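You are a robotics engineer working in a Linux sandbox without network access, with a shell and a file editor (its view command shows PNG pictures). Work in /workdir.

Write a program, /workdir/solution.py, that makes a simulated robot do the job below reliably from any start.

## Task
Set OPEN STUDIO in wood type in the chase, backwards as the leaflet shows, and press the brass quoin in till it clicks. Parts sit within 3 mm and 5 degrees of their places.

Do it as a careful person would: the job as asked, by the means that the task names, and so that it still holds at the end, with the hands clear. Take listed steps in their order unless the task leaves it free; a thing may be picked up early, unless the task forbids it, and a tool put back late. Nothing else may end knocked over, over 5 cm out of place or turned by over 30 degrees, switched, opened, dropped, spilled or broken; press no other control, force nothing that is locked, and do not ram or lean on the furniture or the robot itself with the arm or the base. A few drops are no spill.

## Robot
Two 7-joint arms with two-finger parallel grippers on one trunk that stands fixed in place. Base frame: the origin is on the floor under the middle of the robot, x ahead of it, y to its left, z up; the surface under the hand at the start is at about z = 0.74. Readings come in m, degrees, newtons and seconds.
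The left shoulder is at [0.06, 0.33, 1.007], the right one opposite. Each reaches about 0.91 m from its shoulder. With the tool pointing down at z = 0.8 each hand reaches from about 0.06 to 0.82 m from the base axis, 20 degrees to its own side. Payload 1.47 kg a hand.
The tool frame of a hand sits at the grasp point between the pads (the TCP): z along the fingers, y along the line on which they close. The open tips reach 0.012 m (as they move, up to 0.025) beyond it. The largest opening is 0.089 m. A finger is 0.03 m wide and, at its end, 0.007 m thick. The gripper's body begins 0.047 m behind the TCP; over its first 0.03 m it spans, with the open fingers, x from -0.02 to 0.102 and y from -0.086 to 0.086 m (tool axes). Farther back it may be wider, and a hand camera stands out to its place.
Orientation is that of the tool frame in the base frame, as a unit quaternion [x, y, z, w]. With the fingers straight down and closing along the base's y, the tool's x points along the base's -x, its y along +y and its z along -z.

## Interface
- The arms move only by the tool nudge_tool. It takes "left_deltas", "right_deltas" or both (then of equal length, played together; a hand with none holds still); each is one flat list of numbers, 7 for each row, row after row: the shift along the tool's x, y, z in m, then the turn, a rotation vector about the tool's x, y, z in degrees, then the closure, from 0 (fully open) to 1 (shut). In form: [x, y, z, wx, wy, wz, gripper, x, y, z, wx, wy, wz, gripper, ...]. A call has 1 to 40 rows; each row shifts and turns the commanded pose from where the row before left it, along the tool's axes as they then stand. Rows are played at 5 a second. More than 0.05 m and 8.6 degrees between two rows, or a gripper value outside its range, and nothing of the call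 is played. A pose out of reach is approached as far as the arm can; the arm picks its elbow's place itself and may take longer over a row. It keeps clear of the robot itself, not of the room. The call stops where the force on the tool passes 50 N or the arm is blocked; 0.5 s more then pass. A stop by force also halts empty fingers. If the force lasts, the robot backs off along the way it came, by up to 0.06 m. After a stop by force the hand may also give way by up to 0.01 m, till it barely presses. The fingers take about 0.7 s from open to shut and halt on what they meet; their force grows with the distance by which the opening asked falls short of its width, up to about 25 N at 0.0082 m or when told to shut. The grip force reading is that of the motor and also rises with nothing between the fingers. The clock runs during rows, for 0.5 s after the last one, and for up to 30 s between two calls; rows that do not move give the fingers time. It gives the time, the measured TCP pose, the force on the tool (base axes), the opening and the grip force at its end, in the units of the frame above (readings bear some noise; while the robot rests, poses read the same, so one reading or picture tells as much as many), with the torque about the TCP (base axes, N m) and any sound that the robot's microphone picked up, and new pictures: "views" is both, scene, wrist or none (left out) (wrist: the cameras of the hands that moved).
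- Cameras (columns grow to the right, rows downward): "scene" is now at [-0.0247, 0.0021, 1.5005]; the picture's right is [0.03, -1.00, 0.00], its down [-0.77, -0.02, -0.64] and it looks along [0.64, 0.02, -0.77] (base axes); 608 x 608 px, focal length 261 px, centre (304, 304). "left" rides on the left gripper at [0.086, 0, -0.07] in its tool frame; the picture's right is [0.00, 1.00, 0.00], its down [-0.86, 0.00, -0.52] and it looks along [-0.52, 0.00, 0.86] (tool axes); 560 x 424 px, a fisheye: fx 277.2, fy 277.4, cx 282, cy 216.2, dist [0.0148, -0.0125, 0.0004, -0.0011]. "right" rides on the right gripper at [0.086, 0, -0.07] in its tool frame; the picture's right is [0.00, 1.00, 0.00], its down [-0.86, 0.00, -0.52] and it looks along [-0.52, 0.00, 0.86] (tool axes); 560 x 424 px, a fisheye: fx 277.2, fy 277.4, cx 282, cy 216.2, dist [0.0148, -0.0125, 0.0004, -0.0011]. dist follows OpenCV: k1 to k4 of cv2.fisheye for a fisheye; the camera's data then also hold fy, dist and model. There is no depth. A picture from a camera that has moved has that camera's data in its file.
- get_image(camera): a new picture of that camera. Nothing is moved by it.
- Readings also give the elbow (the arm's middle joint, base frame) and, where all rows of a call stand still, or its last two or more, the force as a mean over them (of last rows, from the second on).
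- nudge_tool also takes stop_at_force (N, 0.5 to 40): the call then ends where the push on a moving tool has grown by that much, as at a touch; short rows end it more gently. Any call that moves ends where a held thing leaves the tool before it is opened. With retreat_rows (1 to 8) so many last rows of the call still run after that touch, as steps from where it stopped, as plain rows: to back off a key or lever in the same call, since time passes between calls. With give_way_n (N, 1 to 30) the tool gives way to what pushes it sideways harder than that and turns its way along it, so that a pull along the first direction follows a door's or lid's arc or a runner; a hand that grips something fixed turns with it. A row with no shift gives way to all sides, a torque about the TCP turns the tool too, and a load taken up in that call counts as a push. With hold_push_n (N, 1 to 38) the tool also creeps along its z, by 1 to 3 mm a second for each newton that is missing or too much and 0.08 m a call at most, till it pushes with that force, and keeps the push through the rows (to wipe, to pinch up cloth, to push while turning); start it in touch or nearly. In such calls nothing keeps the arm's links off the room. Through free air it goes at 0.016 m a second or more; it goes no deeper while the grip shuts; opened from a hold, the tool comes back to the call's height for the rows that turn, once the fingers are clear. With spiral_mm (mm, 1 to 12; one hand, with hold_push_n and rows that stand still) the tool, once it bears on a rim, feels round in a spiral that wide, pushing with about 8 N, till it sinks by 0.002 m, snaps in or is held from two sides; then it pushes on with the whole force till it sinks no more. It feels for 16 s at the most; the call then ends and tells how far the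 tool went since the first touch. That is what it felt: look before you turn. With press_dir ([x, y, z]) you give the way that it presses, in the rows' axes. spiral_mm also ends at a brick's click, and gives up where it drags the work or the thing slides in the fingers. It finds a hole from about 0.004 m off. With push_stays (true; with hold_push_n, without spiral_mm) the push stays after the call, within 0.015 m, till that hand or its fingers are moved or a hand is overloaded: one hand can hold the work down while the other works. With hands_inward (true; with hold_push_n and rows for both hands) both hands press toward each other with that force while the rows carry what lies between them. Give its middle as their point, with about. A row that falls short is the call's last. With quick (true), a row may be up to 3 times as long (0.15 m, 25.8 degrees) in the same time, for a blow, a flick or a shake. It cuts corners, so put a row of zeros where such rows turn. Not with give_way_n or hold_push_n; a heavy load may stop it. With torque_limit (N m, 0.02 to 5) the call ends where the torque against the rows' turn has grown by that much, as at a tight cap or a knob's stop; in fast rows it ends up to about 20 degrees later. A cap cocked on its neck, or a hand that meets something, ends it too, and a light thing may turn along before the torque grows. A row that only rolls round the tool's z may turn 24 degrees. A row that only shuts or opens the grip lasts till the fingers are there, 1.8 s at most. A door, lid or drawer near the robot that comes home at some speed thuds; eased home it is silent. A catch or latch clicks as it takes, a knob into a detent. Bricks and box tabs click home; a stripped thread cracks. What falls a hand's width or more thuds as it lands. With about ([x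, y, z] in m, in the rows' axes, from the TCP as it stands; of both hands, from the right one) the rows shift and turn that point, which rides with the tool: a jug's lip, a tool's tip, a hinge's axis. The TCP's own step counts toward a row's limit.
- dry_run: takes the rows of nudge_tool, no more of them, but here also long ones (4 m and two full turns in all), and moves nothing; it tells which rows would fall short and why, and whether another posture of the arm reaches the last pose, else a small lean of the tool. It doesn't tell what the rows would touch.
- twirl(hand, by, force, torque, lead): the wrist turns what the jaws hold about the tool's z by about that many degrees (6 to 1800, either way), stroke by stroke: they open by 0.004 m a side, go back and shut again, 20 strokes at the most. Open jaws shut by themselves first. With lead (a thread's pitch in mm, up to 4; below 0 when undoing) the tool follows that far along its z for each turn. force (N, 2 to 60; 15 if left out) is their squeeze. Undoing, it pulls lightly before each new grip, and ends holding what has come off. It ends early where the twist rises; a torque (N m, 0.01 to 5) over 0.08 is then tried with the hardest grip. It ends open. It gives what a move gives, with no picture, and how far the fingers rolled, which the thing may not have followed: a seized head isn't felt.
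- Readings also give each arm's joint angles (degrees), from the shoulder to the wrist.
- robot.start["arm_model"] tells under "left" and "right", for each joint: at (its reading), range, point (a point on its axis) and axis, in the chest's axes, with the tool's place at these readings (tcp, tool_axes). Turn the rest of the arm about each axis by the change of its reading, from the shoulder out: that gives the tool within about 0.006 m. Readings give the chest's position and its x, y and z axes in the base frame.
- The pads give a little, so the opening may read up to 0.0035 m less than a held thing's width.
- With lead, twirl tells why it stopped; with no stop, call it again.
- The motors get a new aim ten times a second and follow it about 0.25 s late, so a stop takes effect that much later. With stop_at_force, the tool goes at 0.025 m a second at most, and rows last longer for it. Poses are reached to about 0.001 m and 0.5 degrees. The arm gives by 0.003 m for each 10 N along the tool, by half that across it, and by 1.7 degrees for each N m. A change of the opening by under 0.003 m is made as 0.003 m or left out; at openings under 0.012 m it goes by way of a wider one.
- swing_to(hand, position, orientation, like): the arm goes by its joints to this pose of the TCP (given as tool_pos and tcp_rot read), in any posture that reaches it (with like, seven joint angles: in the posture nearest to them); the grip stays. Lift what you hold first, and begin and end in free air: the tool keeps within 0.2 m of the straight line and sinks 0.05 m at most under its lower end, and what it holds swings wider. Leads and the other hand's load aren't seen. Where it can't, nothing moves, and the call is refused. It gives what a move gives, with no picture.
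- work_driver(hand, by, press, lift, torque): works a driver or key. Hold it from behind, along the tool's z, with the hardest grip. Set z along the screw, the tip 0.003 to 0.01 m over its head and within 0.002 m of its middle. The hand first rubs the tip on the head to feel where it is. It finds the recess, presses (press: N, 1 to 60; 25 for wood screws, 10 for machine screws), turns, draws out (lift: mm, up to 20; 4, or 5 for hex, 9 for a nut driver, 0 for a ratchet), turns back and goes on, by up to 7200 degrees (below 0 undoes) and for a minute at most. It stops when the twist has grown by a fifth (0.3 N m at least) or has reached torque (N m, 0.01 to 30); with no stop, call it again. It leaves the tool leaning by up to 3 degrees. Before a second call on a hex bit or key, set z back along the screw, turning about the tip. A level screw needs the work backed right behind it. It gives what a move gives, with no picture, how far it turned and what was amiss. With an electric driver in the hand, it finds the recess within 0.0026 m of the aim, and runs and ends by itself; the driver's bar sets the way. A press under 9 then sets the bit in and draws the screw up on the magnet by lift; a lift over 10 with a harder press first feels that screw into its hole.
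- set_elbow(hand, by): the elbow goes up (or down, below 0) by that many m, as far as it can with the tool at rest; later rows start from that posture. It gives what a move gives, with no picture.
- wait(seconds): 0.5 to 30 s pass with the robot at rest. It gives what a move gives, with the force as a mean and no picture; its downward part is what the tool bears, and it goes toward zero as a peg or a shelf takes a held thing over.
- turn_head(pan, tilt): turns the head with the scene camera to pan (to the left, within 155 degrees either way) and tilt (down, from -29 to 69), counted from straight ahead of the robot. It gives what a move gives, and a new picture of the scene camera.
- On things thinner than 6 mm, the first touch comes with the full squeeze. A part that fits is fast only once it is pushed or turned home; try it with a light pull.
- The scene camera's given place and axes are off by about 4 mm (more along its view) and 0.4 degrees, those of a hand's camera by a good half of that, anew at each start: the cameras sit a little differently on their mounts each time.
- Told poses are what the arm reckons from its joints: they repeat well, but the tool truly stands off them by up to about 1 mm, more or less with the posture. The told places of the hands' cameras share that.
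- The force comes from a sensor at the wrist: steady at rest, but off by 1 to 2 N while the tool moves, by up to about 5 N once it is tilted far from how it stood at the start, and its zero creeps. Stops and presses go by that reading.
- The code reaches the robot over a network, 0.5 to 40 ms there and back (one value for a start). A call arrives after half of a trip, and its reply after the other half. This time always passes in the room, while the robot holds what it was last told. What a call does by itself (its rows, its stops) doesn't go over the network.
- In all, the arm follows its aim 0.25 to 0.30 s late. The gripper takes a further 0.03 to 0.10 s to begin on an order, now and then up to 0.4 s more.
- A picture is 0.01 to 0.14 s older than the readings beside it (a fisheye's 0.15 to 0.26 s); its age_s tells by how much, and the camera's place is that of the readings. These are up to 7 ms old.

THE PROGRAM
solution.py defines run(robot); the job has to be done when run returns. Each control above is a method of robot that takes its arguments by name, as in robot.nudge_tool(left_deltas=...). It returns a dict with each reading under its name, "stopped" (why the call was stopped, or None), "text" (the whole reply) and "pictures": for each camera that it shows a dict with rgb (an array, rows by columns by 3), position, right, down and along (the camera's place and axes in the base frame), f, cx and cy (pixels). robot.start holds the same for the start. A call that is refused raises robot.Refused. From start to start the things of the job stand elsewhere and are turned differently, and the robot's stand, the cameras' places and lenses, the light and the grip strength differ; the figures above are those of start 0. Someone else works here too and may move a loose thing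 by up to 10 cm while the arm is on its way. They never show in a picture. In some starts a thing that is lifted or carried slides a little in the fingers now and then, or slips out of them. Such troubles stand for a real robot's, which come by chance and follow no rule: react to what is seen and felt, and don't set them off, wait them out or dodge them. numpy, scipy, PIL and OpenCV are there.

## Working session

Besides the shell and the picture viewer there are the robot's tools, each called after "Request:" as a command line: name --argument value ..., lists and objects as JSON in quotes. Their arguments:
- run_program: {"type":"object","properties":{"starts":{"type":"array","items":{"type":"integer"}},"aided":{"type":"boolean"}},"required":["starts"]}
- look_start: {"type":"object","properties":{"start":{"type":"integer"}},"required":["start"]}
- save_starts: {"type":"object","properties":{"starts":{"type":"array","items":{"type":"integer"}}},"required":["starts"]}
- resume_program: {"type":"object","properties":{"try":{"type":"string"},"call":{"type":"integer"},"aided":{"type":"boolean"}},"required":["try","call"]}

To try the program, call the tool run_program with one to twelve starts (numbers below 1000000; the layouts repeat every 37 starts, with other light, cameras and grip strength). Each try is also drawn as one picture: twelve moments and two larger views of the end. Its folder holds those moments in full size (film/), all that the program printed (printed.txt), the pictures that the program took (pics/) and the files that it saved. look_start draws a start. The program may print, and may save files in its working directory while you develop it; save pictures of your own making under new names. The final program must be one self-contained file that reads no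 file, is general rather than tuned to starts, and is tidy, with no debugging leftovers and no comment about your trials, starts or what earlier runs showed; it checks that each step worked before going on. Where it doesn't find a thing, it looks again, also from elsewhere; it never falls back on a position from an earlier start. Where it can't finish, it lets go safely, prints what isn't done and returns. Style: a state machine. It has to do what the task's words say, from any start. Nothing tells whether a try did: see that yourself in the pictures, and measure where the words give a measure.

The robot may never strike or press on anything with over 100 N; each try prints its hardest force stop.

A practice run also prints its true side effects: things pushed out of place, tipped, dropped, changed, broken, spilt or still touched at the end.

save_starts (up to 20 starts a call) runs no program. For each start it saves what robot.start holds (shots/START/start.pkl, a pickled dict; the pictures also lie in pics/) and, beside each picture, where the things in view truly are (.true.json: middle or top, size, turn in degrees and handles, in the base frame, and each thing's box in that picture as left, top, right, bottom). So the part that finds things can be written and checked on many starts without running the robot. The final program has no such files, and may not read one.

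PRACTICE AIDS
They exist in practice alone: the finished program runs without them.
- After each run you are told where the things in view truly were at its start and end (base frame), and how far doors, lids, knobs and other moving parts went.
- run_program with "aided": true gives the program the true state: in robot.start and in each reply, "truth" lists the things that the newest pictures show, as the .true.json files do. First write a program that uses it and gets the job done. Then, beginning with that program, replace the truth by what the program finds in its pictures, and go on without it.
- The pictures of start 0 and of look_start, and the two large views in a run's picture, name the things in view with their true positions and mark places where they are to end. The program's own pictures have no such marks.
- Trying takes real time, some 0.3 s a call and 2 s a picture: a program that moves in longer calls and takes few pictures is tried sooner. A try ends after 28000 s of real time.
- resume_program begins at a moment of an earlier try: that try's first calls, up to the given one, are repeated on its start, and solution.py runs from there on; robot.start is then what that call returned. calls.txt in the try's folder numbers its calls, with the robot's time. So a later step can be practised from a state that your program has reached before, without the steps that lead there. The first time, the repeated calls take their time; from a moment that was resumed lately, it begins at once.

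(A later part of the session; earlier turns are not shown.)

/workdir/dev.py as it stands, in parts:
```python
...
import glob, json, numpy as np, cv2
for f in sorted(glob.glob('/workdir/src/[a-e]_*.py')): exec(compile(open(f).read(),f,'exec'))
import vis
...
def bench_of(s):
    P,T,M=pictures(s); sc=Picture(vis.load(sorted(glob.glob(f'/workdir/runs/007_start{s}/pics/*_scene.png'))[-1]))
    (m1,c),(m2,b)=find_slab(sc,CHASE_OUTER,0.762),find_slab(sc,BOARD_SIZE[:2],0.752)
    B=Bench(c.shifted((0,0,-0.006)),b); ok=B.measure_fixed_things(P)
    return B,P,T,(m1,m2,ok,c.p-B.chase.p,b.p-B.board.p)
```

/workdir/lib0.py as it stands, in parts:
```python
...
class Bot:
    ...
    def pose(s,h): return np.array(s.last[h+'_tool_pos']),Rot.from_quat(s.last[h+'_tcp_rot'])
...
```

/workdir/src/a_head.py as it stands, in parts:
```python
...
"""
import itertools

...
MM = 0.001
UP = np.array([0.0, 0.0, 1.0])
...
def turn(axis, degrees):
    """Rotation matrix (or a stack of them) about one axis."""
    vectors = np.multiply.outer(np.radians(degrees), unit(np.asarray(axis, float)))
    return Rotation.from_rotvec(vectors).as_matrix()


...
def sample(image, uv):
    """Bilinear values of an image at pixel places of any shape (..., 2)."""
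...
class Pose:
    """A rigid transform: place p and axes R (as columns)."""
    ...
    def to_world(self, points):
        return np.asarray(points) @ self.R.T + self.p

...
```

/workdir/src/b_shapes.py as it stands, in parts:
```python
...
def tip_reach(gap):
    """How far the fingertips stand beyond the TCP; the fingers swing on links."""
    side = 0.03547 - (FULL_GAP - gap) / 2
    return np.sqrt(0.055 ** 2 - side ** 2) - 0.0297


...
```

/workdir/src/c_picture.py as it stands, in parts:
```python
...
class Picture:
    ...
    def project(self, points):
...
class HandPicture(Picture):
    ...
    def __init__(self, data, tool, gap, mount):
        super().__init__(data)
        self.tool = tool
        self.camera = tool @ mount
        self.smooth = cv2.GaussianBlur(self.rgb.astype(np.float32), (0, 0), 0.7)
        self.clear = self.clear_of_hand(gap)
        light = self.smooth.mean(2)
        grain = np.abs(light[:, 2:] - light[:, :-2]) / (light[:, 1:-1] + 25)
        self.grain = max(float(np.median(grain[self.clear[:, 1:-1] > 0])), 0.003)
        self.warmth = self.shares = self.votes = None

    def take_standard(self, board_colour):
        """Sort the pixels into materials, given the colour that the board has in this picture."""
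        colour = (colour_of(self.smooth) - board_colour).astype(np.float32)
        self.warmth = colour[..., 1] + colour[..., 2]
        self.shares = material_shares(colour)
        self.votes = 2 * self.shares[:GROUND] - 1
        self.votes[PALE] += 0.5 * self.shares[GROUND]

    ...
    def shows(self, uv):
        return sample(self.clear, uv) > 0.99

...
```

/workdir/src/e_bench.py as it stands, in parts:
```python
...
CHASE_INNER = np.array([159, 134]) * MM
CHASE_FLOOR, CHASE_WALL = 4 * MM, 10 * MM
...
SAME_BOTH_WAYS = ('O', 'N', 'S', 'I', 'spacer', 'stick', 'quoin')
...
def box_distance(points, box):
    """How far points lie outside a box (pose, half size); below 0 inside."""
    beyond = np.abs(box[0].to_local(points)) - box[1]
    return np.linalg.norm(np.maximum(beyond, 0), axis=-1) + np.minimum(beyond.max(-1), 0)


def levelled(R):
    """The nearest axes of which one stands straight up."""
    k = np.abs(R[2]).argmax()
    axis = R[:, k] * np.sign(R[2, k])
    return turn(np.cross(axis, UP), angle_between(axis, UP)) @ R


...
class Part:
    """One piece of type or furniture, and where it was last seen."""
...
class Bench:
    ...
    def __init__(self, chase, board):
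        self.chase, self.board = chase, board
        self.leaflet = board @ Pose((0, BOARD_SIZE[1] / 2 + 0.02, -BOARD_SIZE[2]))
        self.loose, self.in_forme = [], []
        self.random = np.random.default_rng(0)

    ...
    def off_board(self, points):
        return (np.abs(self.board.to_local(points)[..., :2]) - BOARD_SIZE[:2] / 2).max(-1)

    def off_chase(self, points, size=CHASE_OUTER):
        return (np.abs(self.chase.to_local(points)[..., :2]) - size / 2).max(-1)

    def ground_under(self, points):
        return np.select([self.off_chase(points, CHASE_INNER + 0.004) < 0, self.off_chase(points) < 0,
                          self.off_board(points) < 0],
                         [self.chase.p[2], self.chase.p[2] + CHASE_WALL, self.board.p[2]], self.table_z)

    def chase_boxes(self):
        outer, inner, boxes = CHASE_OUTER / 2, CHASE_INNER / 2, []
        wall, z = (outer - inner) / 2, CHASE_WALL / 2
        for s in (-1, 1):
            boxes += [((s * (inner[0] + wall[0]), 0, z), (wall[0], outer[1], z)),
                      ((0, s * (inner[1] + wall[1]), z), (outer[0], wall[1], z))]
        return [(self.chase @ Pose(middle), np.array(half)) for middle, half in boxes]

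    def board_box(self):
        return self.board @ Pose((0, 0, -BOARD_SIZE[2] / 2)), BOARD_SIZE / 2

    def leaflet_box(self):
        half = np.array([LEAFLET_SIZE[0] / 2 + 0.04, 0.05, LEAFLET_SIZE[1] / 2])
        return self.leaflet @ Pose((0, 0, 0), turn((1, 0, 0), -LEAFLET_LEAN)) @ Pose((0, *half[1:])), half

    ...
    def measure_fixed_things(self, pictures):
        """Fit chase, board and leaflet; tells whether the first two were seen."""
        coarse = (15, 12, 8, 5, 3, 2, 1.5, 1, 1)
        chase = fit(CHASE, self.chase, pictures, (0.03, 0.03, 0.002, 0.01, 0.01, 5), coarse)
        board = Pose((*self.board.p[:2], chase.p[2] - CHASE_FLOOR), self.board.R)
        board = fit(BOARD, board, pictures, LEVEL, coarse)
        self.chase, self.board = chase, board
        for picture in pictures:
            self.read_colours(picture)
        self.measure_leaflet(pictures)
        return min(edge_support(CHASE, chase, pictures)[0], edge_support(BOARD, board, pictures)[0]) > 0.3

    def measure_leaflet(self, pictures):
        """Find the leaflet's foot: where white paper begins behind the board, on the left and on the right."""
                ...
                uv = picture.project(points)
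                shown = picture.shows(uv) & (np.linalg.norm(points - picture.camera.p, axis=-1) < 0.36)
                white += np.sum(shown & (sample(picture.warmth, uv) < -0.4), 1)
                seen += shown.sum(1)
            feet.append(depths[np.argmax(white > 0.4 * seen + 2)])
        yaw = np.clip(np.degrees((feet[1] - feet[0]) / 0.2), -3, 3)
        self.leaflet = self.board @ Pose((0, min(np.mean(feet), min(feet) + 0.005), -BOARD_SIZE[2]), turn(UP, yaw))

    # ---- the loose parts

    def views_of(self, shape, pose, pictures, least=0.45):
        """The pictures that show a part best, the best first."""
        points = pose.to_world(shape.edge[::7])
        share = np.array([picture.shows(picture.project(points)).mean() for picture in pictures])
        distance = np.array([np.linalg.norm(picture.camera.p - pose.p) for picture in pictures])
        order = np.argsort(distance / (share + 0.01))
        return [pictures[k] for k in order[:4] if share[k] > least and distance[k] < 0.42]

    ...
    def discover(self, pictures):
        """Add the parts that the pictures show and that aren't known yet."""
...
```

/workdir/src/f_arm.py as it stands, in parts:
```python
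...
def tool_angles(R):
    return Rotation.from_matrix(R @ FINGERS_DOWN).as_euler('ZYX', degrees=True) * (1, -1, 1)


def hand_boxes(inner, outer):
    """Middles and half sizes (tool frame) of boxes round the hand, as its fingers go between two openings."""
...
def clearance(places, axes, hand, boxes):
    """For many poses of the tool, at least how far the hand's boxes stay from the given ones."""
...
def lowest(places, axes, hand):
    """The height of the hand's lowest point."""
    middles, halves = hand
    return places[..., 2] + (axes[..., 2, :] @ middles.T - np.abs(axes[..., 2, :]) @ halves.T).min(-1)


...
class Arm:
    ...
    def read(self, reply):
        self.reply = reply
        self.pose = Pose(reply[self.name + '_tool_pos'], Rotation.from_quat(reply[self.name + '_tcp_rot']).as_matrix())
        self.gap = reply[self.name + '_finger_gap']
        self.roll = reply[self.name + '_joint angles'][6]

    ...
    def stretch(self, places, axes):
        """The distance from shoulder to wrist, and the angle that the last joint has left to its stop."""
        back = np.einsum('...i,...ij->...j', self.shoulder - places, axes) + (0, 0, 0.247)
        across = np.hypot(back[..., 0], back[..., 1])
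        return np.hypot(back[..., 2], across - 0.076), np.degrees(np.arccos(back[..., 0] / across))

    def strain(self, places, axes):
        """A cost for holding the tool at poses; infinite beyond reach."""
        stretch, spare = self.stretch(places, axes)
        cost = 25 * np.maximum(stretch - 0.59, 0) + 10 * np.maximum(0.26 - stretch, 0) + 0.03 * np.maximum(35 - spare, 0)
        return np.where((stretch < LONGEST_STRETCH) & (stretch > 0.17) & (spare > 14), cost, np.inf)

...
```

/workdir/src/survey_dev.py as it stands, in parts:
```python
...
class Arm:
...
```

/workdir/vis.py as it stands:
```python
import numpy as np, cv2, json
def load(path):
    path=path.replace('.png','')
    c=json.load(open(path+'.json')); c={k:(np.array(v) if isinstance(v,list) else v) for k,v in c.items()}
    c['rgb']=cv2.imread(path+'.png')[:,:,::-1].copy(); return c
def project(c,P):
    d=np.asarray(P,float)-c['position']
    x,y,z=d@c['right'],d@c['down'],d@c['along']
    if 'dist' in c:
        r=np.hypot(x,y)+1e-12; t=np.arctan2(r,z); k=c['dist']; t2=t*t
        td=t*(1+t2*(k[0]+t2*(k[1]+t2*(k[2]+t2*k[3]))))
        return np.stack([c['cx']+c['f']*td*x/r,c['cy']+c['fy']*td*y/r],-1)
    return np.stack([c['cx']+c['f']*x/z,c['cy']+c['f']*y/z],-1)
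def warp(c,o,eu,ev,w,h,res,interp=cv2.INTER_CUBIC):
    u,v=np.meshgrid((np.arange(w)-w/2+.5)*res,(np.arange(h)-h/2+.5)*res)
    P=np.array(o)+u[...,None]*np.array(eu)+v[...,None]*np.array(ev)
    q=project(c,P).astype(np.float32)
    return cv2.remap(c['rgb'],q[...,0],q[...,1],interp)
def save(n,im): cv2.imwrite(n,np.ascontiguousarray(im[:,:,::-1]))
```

```bash
cd /workdir && cat > src/g_plan.py <<'EOF'


# ---------------------------------------------------------------- planning

RIGHT, AHEAD = np.eye(3)[:2]
OVER_WALL = CHASE_WALL + 1.5 * MM


class Slot:
    """A part's place in the chase when all is pushed up to the far right corner.

    The part is lowered a little off its place and slid home by feel: the ways
    in early while its foot is still above the wall, those in late at the end.
    """

    def __init__(self, kind, x, y, early, late, longest_drop):
        self.kind, self.early, self.late, self.longest_drop = kind, early, late, longest_drop
        self.place = np.array([x, y, SHAPES[kind].half[2]])
        self.part = None


def forme():
    """The slots in the leaflet's order. Type reads from right to left."""
    slots, y = [], CHASE_INNER[1] / 2
    for row in (('spacer', *'OPEN', 'spacer'), 'STUDIO'):
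        x = CHASE_INNER[0] / 2
        for k, kind in enumerate(row):
            half = SHAPES[kind].half
            early, late = ([RIGHT], [AHEAD]) if k == len(row) - 1 else ([], [RIGHT, AHEAD])
            slots.append(Slot(kind, x - half[0], y - half[1], early, late, 7 * MM))
            x -= 2 * half[0]
        y -= 2 * half[1] + SHAPES['stick'].half[1]
        slots.append(Slot('stick', 0, y, [], [AHEAD], 12.5 * MM))
        y -= SHAPES['stick'].half[1]
    return slots + [Slot('quoin', 0, y - SHAPES['quoin'].half[1], [AHEAD], [], 5.5 * MM)]


@functools.lru_cache(None)
def grips(kind, closing):
    """Ways to hold a part across one of its axes: the tool's places and axes in the part's frame, and a cost."""
    shape = SHAPES[kind]
    across, other = np.eye(3)[closing], np.eye(3)[1 - closing]
    side, top, foot = shape.half[1 - closing], shape.half[2] - shape.relief, -shape.half[2]
    offsets = np.arange(-5, 6) * 8 * MM if kind == 'stick' else np.arange(-9, 10) * 2 * MM
    angle, offset, height = (v.ravel() for v in np.meshgrid(
        np.arange(-180, 180, 7.5), offsets, np.arange(top - 1 * MM, foot, -1.5 * MM)))
    down = turn(across, angle) @ -UP
    edge = np.cross(across, down)
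    tips = np.outer(offset, other) + np.outer(height, UP)
    x, z = (v.ravel() * MM for v in np.meshgrid(np.arange(-14, 15, 2), np.arange(0.5, 14)))
    aside, up = ((tips @ way)[:, None] + np.outer(edge @ way, x) - np.outer(down @ way, z) for way in (other, UP))
    touching = (np.abs(aside) < side) & (up > foot) & (up < top)
    bite = 2 * touching.sum(1) / (min(FINGER_WIDTH, 2 * side) / MM)
    lopsided = np.abs((aside * touching).sum(1)) / np.maximum(touching.sum(1), 1) / MM
    cost = 0.35 * np.maximum(9 - bite, 0) + 0.03 * np.abs(bite - 10) + 0.02 * lopsided + 0.01 * np.abs(offset) / MM
    keep = bite > 4.2
    places = (tips - tip_reach(2 * shape.half[closing]) * down)[keep]
    axes = np.stack([edge, np.broadcast_to(across, edge.shape), down], -1)[keep]
    return np.vstack([places] * 2), np.vstack([axes, axes * (-1, -1, 1)]), np.tile(cost[keep], 2)


def carried(pose, places, axes):
    """Tool poses in the world, from poses in a part's frame."""
    return pose.to_world(places), pose.R @ axes


def lean_of(axes):
    return np.degrees(np.arccos(np.clip(-axes[..., 2, 2], -1, 1)))


class Plan:
    """One pick: the arm, its pose in the part's frame, the fingers' opening, and where the part goes."""

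    def __init__(self, cost, arm, part, grip, opening, rest=None):
        self.cost, self.arm, self.part, self.grip, self.opening = cost, arm, part, grip, opening
        self.width = 2 * np.abs(grip.R[:, 1]) @ part.shape.half
        self.rest = rest            # None: into its slot. Else the pose in which it's laid down on the way.

    @property
    def pick(self):
        return self.part.pose @ self.grip

    @property
    def hover(self):
        return self.pick @ Pose((0, 0, -0.06))


class Planner:
    """Chooses arm and grip so that the hand reaches and touches nothing but the part."""

    RELEASE = 6 * MM

    def __init__(self, bench, arms):
        self.bench, self.arms = bench, arms

    def obstacles(self, near, but=None):
        bench = self.bench
        leaflet, half = bench.leaflet_box()
        boxes = [part.box for part in bench.loose + bench.in_forme if part is not but] + bench.chase_boxes()
        boxes = [box for box in boxes if box_distance(near, box) < 0.22]
        return boxes + [bench.board_box(), (leaflet, half + 5 * MM),
                        (Pose((0, 0, bench.table_z - 1)), np.array([5, 5, 1]))]

    def reach_cost(self, arm, places, axes, rise=0.045):
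        return np.maximum(arm.strain(places, axes), arm.strain(places + rise * UP, axes)) + 0.03 * lean_of(axes)

    def pick_costs(self, arm, part, width, places, axes, cost):
        """Add what it costs to take a part by these grips. Gives the costs and the fingers' openings."""
        places, axes = carried(part.pose, places, axes)
        hover = places - 0.06 * axes[:, :, 2]
        cost = np.where(lean_of(axes) < 62, cost + np.maximum(self.reach_cost(arm, places, axes),
                                                              arm.strain(hover, axes)), np.inf)
        fit_for = np.flatnonzero(np.isfinite(cost))
        boxes = self.obstacles(part.pose.p, but=part)
        extra, opening = np.full(len(cost), np.inf), np.zeros(len(cost))
        for spare, penalty in ((14 * MM, 0), (7 * MM, 0.8)):
            room = clearance(places[fit_for], axes[fit_for], hand_boxes(width, width + spare), boxes)
            price = np.where(room > 1 * MM, penalty + 0.6 * np.maximum(3.5 - room / MM, 0), np.inf)
            better = fit_for[price < extra[fit_for]]
            extra[better], opening[better] = price[price < extra[fit_for]], width + spare
            fit_for = fit_for[price > 0.8]
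        return cost + extra, opening

    def drops(self, slot, target, places, axes, longest):
        """For each grip, the least height above the floor at which the part can be let go in its slot."""
        width = 2 * SHAPES[slot.kind].half[1]
        hand = hand_boxes(width, width + self.RELEASE)
        boxes = [box for box in self.obstacles(target.p) if box_distance(target.p, box) < 0.14]
        places, axes = carried(target, places, axes)
        drop, waiting = np.full(len(places), np.inf), np.arange(len(places))
        for height in np.linspace(0.8 * MM, longest, 10):
            for way in (0 * UP, -sum(slot.early + slot.late) * 3 * MM):
                room = clearance(places[waiting] + self.bench.chase.R @ way + height * UP, axes[waiting], hand, boxes)
                free = room > 1.4 * MM if not way.any() else free & (room > 1.4 * MM)
            drop[waiting[free]] = height
            waiting = waiting[~free]
        return drop

    def targets(self, slot):
        """The part's pose in its slot; two if it looks the same either way round."""
        return [self.bench.chase @ Pose(slot.place, turn(UP, yaw))
                for yaw in ((0, 180) if slot.kind in SAME_BOTH_WAYS else (0,))]

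    def set_costs(self, arm, slot, target, places, axes):
        return self.reach_cost(arm, *carried(target, places, axes), rise=0.035)

    def direct(self, part, slot):
        """Plans that take a part straight to its slot, the best first."""
        places, axes, cost = grips(part.kind, 1)
        upright = lean_of(axes) < 40
        places, axes, cost = places[upright], axes[upright], cost[upright]
        plans = []
        for arm in self.arms if part.pose.tilt < 50 else ():
            pick, opening = self.pick_costs(arm, part, 2 * part.shape.half[1], places, axes, cost)
            for target in self.targets(slot):
                total = pick + self.set_costs(arm, slot, target, places, axes)
                chosen = np.flatnonzero(total < min(total.min() + 6, 99))
                drop = self.drops(slot, target, places[chosen], axes[chosen], slot.longest_drop)
                total = total[chosen] + 0.2 * drop / MM - 0.15 * slot.longest_drop / MM
                for flip in (-1, 1):
                    some = np.flatnonzero(np.isfinite(total) & (axes[chosen, 1, 1] * flip > 0))
                    if len(some):
                        k = chosen[some[total[some].argmin()]]
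                        plan = Plan(total[some].min(), arm, part, Pose(places[k], axes[k]), opening[k])
                        plan.target = target
                        plans.append(plan)
        return sorted(plans, key=lambda plan: plan.cost)

    def free_spots(self, part, slot):
        """Level spots with room for a part, and a cost for how hard it is to take it on to its slot from there."""
        bench, radius = self.bench, np.linalg.norm(part.shape.half[:2])
        grid = np.stack(np.meshgrid(np.arange(-0.36, 0.37, 0.03), np.arange(-0.33, 0.1, 0.03), [0]), -1).reshape(-1, 3)
        spots = bench.board.to_world(grid)
        spots[:, 2] = bench.ground_under(spots)
        room = np.minimum(np.abs(bench.off_board(spots)) + 0.02, bench.off_chase(spots)) - radius
        for other in bench.loose:
            if other is not part:
                room = np.minimum(room, box_distance(spots, other.box) - radius)
        spots, room = spots[room > 0.03], room[room > 0.03]
        keep = np.array([bench.is_bare(spot, radius + 0.02) for spot in spots], bool)
        spots, room = spots[keep], room[keep]
        target = bench.chase.to_world(slot.place)
        costs = []
        for arm in self.arms:
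            there, here = (arm.stretch(p + 0.07 * UP, FINGERS_DOWN)[0] for p in (target, spots))
            costs.append(30 * max(there - 0.6, 0) + 30 * np.maximum(here - 0.55, 0) + 20 * np.maximum(0.3 - here, 0))
        cost = np.min(costs, 0)
        return spots, cost - cost.min(initial=99) + 25 * np.maximum(0.06 - room, 0)

    def rests(self, arm, part, grip, roll, spots, spot_costs):
        """The best pose in which to lay a held part down, rolled so far about the closing line: (cost, pose)."""
        closing = np.abs(grip.R[:, 1]).argmax()
        width = 2 * part.shape.half[closing]
        turned = turn(UP, np.arange(0, 360, 20)) @ turn(np.eye(3)[closing], roll)
        height = np.abs(turned[0, 2]) @ part.shape.half + 0.7 * MM
        which, way = (v.ravel() for v in np.meshgrid(np.arange(len(spots)), np.arange(len(turned))))
        places, axes = spots[which] + height * UP + turned[way] @ grip.p, turned[way] @ grip.R
        now = part.pose.R @ grip.R
        cost = (spot_costs[which] + self.reach_cost(arm, places, axes) + 2 * np.linalg.norm(places - part.pose.p, axis=1)
                + 0.1 * (3 - np.einsum('nij,ij->n', axes, now)))
        for k in np.argsort(cost)[:60]:
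            if np.isfinite(cost[k]) and clearance(places[[k]], axes[[k]], hand_boxes(width, width + 0.014),
                                                  self.obstacles(places[k], but=part))[0] > 2 * MM:
                return cost[k], Pose(spots[which[k]] + height * UP, turned[way[k]])
        return np.inf, None

    def rolls(self, part, closing):
        """Rolls about the closing line with which a part may be laid down, and a cost for what it then needs."""
        up = part.pose.R[2]
        rolls = []
        if abs(up[closing]) < 0.7:
            for roll in (0, 10, -10, 20, -20):
                rolls.append((roll, 0.05 * abs(roll)))
            if up[2] < 0.7:
                rolls += [(side * roll, (3 if up[2] < -0.7 else 9) + 0.05 * (roll - 90) + 2 * (closing == 0))
                          for side in (-1, 1) for roll in (90, 100, 110)]
            if up[2] < -0.7:
                rolls.append((180, 12))
        return rolls

    def by_stages(self, part, slot):
        """Plans that lay a part down where it's easier to take, and face up if it can be done; the best first."""
        spots, spot_costs = self.free_spots(part, slot)
        plans = []
        for closing, arm in itertools.product((1,) if part.kind == 'stick' else (0, 1), self.arms):
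            places, axes, cost = grips(part.kind, closing)
            width = 2 * part.shape.half[closing]
            rolls = self.rolls(part, closing)
            if not rolls or not len(spots):
                continue
            pick, opening = self.pick_costs(arm, part, width, places, axes, cost)
            options = []
            for roll, roll_cost in rolls:
                R = turn(np.eye(3)[closing], roll)
                laid = carried(Pose(UP * (np.abs(R[2]) @ part.shape.half), R), places, axes)
                fine = (lowest(*laid, hand_boxes(width, width + 0.014)) > 2.5 * MM) & (lean_of(laid[1]) < 62)
                total = np.where(fine, pick + roll_cost, np.inf)
                for flip in (-1, 1):
                    ranked = np.where(axes[:, closing, 1] * flip > 0, total + 0.03 * lean_of(laid[1]), np.inf)
                    k = ranked.argmin()
                    options.append((ranked[k], total[k], k, roll))
            for rank, total, k, roll in sorted(options)[:4]:
                if np.isfinite(rank):
                    grip = Pose(places[k], axes[k])
                    extra, rest = self.rests(arm, part, grip, roll, spots, spot_costs)
                    if rest is not None:
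                        plans.append(Plan(total + extra + 5, arm, part, grip, opening[k], rest))
        return sorted(plans, key=lambda plan: plan.cost)

    def plans(self, parts, slot):
        """All plans for filling a slot with one of the parts, the best first."""
        plans = [plan for part in parts for plan in self.direct(part, slot)]
        if min((plan.cost for plan in plans), default=np.inf) > 5:
            plans += [plan for part in parts for plan in self.by_stages(part, slot)]
        return sorted(plans, key=lambda plan: plan.cost)
EOF
sed -i 's/^import itertools/import functools\nimport itertools/' src/a_head.py
sed -i "s#src/\[a-e\]_#src/[a-g]_#" dev.py
python3 - <<'EOF'
s=open('/workdir/src/e_bench.py').read()
s=s.replace('''    # ---- the loose parts
''','''    def is_bare(self, spot, radius):
        """Whether the last survey showed bare table or board all round a spot."""
        points = spot + radius * np.vstack([turn(UP, np.arange(0, 360, 20)) @ (r, 0, 0) for r in (0.35, 0.7, 1)])
        best = np.zeros(len(points))
        for picture in self.survey:
            if np.linalg.norm(picture.camera.p - spot) < 0.42:
                uv = picture.project(points)
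                best = np.maximum(best, picture.shows(uv) * sample(picture.bare, uv))
        return np.mean(best > 0.5) > 0.93

    # ---- the loose parts
''').replace('''        self.loose, self.in_forme = [], []
''','''        self.loose, self.in_forme, self.survey = [], [], []
''').replace('''        self.measure_leaflet(pictures)
''','''        self.measure_leaflet(pictures)
        self.survey = pictures
''')
open('/workdir/src/e_bench.py','w').write(s)
c=open('/workdir/src/c_picture.py').read()
c=c.replace('''        self.votes = 2 *''','''        self.bare = (self.shares[DARK] < 0.5) * (self.warmth > -0.38).astype(np.float32)
        self.votes = 2 *''').replace("self.warmth = self.shares = self.votes = None","self.warmth = self.shares = self.bare = self.votes = None")
open('/workdir/src/c_picture.py','w').write(c)
EOF
cat > /tmp/plan.py <<'EOF'
import sys,time,pickle,os; sys.path.insert(0,'/workdir')
from dev import *
class R: start=pickle.load(open('/workdir/shots/5/start.pkl','rb'))
arms=[Arm(R,n) for n in('left','right')]
for s in map(int,sys.argv[1:]):
    B,P,T,i=bench_of(s); B.discover(P)
    for p in B.loose:
        if p.kind=='T' and p.pose.tilt>45: p.kind='S'; p.shape=SHAPES['S']
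    pl=Planner(B,arms); print('start',s)
    for slot in forme():
        for n in range(4):
            t0=time.time(); plans=pl.plans([p for p in B.loose if p.kind==slot.kind],slot)
            if not plans: print('  NO PLAN',slot.kind,[p.pose.p for p in B.loose if p.kind==slot.kind]); break
            q=plans[0]; tip=q.grip.to_world((0,0,tip_reach(q.width)))*1000
            d=pl.drops(slot,q.target,q.grip.p[None],q.grip.R[None],slot.longest_drop)[0]*1000 if q.rest is None else -1
            if s==int(sys.argv[1]) or q.cost>2.5: print(f'  {slot.kind:6} {q.arm.name:5} cost {q.cost:.1f} n {len(plans)} at',q.part.pose.p[:2],'tip',tip.round(1),'ang',tool_angles(q.pick.R).round(),f'open {(q.opening-q.width)*1000:.0f} drop {d:.1f} t {time.time()-t0:.1f}', '' if q.rest is None else ('REST',q.rest.p[:2],round(q.rest.tilt),tool_angles(q.rest.R@q.grip.R).round()))
            B.loose.remove(q.part)
            if q.rest is None: B.in_forme.append(Part(slot.kind,q.target)); break
            r=levelled(q.rest.R); B.loose.append(Part(slot.kind,Pose((*q.rest.p[:2],B.ground_under(q.rest.p)+abs(r[2])@q.part.shape.half),r)))
EOF
python3 /tmp/plan.py 1 14 8 9 3 > /tmp/o1 2>&1 & python3 /tmp/plan.py 5 11 12 15 17 > /tmp/o2 2>&1; wait; cat /tmp/o1 /tmp/o2
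```

```text
start 1
  spacer left  cost 1.6 n 8 at [0.66 0.07] tip [-6.  0.  2.] ang [-85.  -0.  -0.] open 7 drop 0.8 t 0.4 
  O      left  cost -0.7 n 16 at [0.49 0.23] tip [-2.   0.  -1.5] ang [-166.   -0.   -0.] open 14 drop 1.5 t 2.2 
  P      left  cost 0.2 n 4 at [0.43 0.34] tip [-4.   0.  -1.5] ang [-168.    0.   -0.] open 14 drop 1.5 t 0.4 
  E      left  cost -0.7 n 4 at [ 0.41 -0.13] tip [-4.   0.  -1.5] ang [-107.    0.   -0.] open 14 drop 1.5 t 0.9 
  N      left  cost -0.7 n 4 at [0.56 0.48] tip [-2.   0.  -1.5] ang [-51.   0.   0.] open 14 drop 1.5 t 1.2 
  spacer left  cost 9.3 n 8 at [ 0.43 -0.3 ] tip [2.  0.  6.5] ang [-23.  15.   0.] open 14 drop -1.0 t 0.4 ('REST', array([ 0.36, -0.16]), 20, array([ 60., -55.,  -0.]))
  spacer left  cost 0.1 n 8 at [ 0.36 -0.16] tip [-8.   0.  -2.5] ang [60. -0.  0.] open 14 drop 4.9 t 1.2 
  stick  right cost 2.2 n 8 at [ 0.63 -0.28] tip [0.  0.  3.5] ang [-70.  -0.   0.] open 14 drop 12.5 t 1.4 
  S      left  cost 1.1 n 2 at [0.48 0.45] tip [0. 0. 3.] ang [-157.   -0.    0.] open 14 drop 4.9 t 0.8 
  T      right cost 1.4 n 4 at [ 0.59 -0.1 ] tip [-4.  0.  3.] ang [-126.   -0.    0.] open 14 drop 4.9 t 1.8 
  U      right cost 1.2 n 4 at [ 0.46 -0.21] tip [-2.  0.  3.] ang [-73.  -0.  -0.] open 14 drop 4.9 t 1.4 
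  D      left  cost 1.3 n 1 at [0.7  0.35] tip [-2.  0.  3.] ang [-35.  -0.   0.] open 14 drop 4.9 t 0.7 
  I      left  cost 1.6 n 8 at [ 0.4  -0.05] tip [-10.   0.   3.] ang [17. -0.  0.] open 14 drop 4.9 t 3.5 
  O      left  cost 1.3 n 8 at [0.41 0.03] tip [-2.  0.  3.] ang [119.  -0.  -0.] open 14 drop 4.9 t 2.5 
  stick  left  cost 2.2 n 4 at [0.67 0.22] tip [0.  0.  3.5] ang [-77.  -0.   0.] open 14 drop 12.5 t 1.1 
  quoin  right cost 1.6 n 2 at [ 0.7  -0.12] tip [0. 0. 4.] ang [41. -0.  0.] open 14 drop 4.5 t 1.8 
start 14
  S      left  cost 9.1 n 8 at [0.44 0.26] tip [ 4.   0.  -4.5] ang [171.  30.   0.] open 14 drop -1.0 t 1.0 ('REST', array([0.39, 0.18]), 20, array([ 80., -40.,  -0.]))
  D      left  cost 7.6 n 11 at [0.73 0.04] tip [ 0.  6. -0.] ang [160. -30.  -0.] open 14 drop -1.0 t 1.1 ('REST', array([0.63, 0.09]), 0, array([170., -30.,   0.]))
  quoin  right cost 5.8 n 11 at [ 0.73 -0.23] tip [0. 0. 1.] ang [-23.   8.  -0.] open 14 drop -1.0 t 1.8 ('REST', array([ 0.66, -0.33]), 0, array([-50.,   7.,  -0.]))
start 8
  T      right cost 3.3 n 4 at [0.7  0.01] tip [-4.  0.  3.] ang [82.  8. -0.] open 14 drop 7.0 t 0.6 
  NO PLAN stick [array([0.72, 0.25, 0.76])]
start 9
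  N      left  cost 3.3 n 4 at [ 0.42 -0.02] tip [-8.  0.  3.] ang [89.  0.  0.] open 7 drop 0.8 t 0.3 
  spacer right cost 2.8 n 2 at [ 0.72 -0.15] tip [-12.    0.    3.5] ang [-164.  -30.    0.] open 14 drop 7.0 t 0.1 
  I      right cost 2.8 n 2 at [ 0.5 -0.5] tip [12.  0.  3.] ang [-83.  -0.   0.] open 7 drop 4.9 t 0.3 
start 3
  O      right cost 5.5 n 11 at [ 0.72 -0.26] tip [ 0.   0.  -1.5] ang [-17.  -0.   0.] open 14 drop -1.0 t 1.0 ('REST', array([ 0.66, -0.28]), 0, array([-30.,  -0.,   0.]))
  stick  right cost 2.5 n 4 at [ 0.41 -0.37] tip [0.  0.  3.5] ang [155.  -6.  -2.] open 14 drop 12.5 t 1.4 
start 5
  spacer right cost 1.5 n 4 at [ 0.75 -0.21] tip [-6.  0. -1.] ang [-101.   -0.   -0.] open 14 drop 3.6 t 0.7 
  O      right cost 1.1 n 6 at [ 0.55 -0.05] tip [-2.  0.  0.] ang [174.   7.  -0.] open 14 drop 2.2 t 0.7 
  P      left  cost 9.5 n 4 at [0.85 0.12] tip [-6.   0.   1.5] ang [134. -38.   0.] open 14 drop -1.0 t 0.5 ('REST', array([ 0.52, -0.28]), 0, array([120., -37.,   0.]))
  P      right cost 2.0 n 2 at [ 0.52 -0.28] tip [-6.   0.  -1.5] ang [-60.  15.   0.] open 14 drop 5.6 t 0.2 
  E      right cost 3.0 n 1 at [0.71 0.09] tip [-8.  0.  0.] ang [-152.  -23.    0.] open 14 drop 6.3 t 0.2 
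  N      left  cost 5.8 n 13 at [0.58 0.21] tip [4. 0. 3.] ang [-142.  -37.   -0.] open 14 drop 6.3 t 1.1 
  spacer left  cost 4.4 n 1 at [0.68 0.27] tip [-4.  0.  5.] ang [178. -37.  -0.] open 14 drop 7.0 t 0.1 
  stick  right cost 3.1 n 4 at [ 0.72 -0.4 ] tip [0.  0.  3.5] ang [-107.   -0.    0.] open 14 drop 12.5 t 0.6 
  S      right cost 1.5 n 4 at [0.58 0.11] tip [-2.  0.  3.] ang [167.  -0.  -0.] open 14 drop 4.9 t 0.7 
  T      right cost 7.3 n 4 at [ 0.83 -0.3 ] tip [ 0.   0.  -1.5] ang [169. -23.   0.] open 14 drop -1.0 t 0.9 ('REST', array([ 0.52, -0.31]), 0, array([160., -22.,   0.]))
  T      right cost 1.4 n 2 at [ 0.52 -0.31] tip [-4.  0.  3.] ang [160.  -0.   0.] open 14 drop 4.9 t 0.8 
  U      right cost 1.4 n 1 at [ 0.54 -0.17] tip [-2.  0.  3.] ang [-168.   -0.    0.] open 14 drop 4.9 t 0.6 
  D      left  cost 6.1 n 16 at [0.58 0.28] tip [ 0.   0.  -1.5] ang [-174.    0.    0.] open 14 drop -1.0 t 1.1 ('REST', array([0.55, 0.05]), 0, array([180.,  -0.,   0.]))
  D      right cost 1.8 n 2 at [0.55 0.05] tip [-2.  0.  3.] ang [-0. -0.  0.] open 14 drop 4.9 t 0.9 
  I      right cost 2.3 n 4 at [ 0.56 -0.41] tip [-10.   0.   3.] ang [153.   0.   0.] open 14 drop 4.9 t 1.4 
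  O      right cost 2.3 n 2 at [ 0.64 -0.33] tip [-2.  0.  3.] ang [176.  -0.  -0.] open 14 drop 4.9 t 0.5 
  stick  left  cost 5.1 n 6 at [0.78 0.26] tip [32.   0.   3.5] ang [-64.  -0.   0.] open 14 drop 12.5 t 0.5 
  quoin  right cost 9.4 n 4 at [ 0.85 -0.02] tip [ 0. -2.  4.] ang [-172.  -45.   -0.] open 14 drop -1.0 t 0.9 ('REST', array([ 0.67, -0.25]), 0, array([-170.,  -45.,    0.]))
  quoin  right cost 0.9 n 4 at [ 0.67 -0.25] tip [0. 0. 4.] ang [-80.  -0.   0.] open 14 drop 4.5 t 3.3 
start 11
  spacer right cost 2.5 n 6 at [0.62 0.21] tip [6. 0. 2.] ang [-108.  -22.   -0.] open 14 drop 6.3 t 0.4 
  P      left  cost 4.1 n 2 at [0.76 0.04] tip [4.  0.  1.5] ang [ 99. -30.  -0.] open 14 drop 6.3 t 0.1 
  spacer right cost 5.4 n 4 at [ 0.47 -0.34] tip [ 0.  0. -1.] ang [-173.   -0.   -0.] open 14 drop -1.0 t 1.5 ('REST', array([ 0.41, -0.47]), 0, array([-170.,   -0.,    0.]))
  D      right cost 4.3 n 4 at [0.49 0.01] tip [-10.    0.    1.5] ang [163. -35.  -1.] open 14 drop 7.0 t 0.5 
  O      right cost 7.2 n 4 at [ 0.79 -0.4 ] tip [ 0. -6.  0.] ang [165. -30.   0.] open 14 drop -1.0 t 1.1 ('REST', array([ 0.65, -0.41]), 0, array([170., -30.,   0.]))
  stick  left  cost 3.4 n 4 at [0.71 0.16] tip [0.  0.  3.5] ang [-97.   0.   0.] open 14 drop 12.5 t 0.6 
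start 12
  D      left  cost 5.9 n 16 at [0.71 0.12] tip [ 0.   0.  -1.5] ang [72.  0. -0.] open 14 drop -1.0 t 0.5 ('REST', array([0.63, 0.13]), 0, array([70., -0.,  0.]))
  stick  right cost 3.4 n 2 at [ 0.72 -0.2 ] tip [-40.    0.    3.5] ang [77. -0. -0.] open 14 drop 12.5 t 0.3 
start 15
  S      left  cost 2.8 n 4 at [0.71 0.05] tip [0. 0. 3.] ang [178.  -8.  -0.] open 14 drop 7.0 t 0.7 
start 17
  E      right cost 3.3 n 4 at [0.71 0.  ] tip [-8.   0.   1.5] ang [92. 15.  0.] open 14 drop 2.9 t 0.2 
  S      left  cost 8.4 n 8 at [0.79 0.04] tip [ 0.   0.  -1.5] ang [-39.  22.   0.] open 14 drop -1.0 t 0.9 ('REST', array([0.44, 0.11]), 0, array([-70.,  22.,  -0.]))
  U      right cost 2.6 n 2 at [ 0.71 -0.08] tip [-2.  0.  3.] ang [104.   0.   0.] open 14 drop 4.9 t 0.6 
  quoin  left  cost 2.9 n 2 at [0.76 0.2 ] tip [0.  0.  5.5] ang [-73.   7.   0.] open 14 drop 5.0 t 1.0 
```

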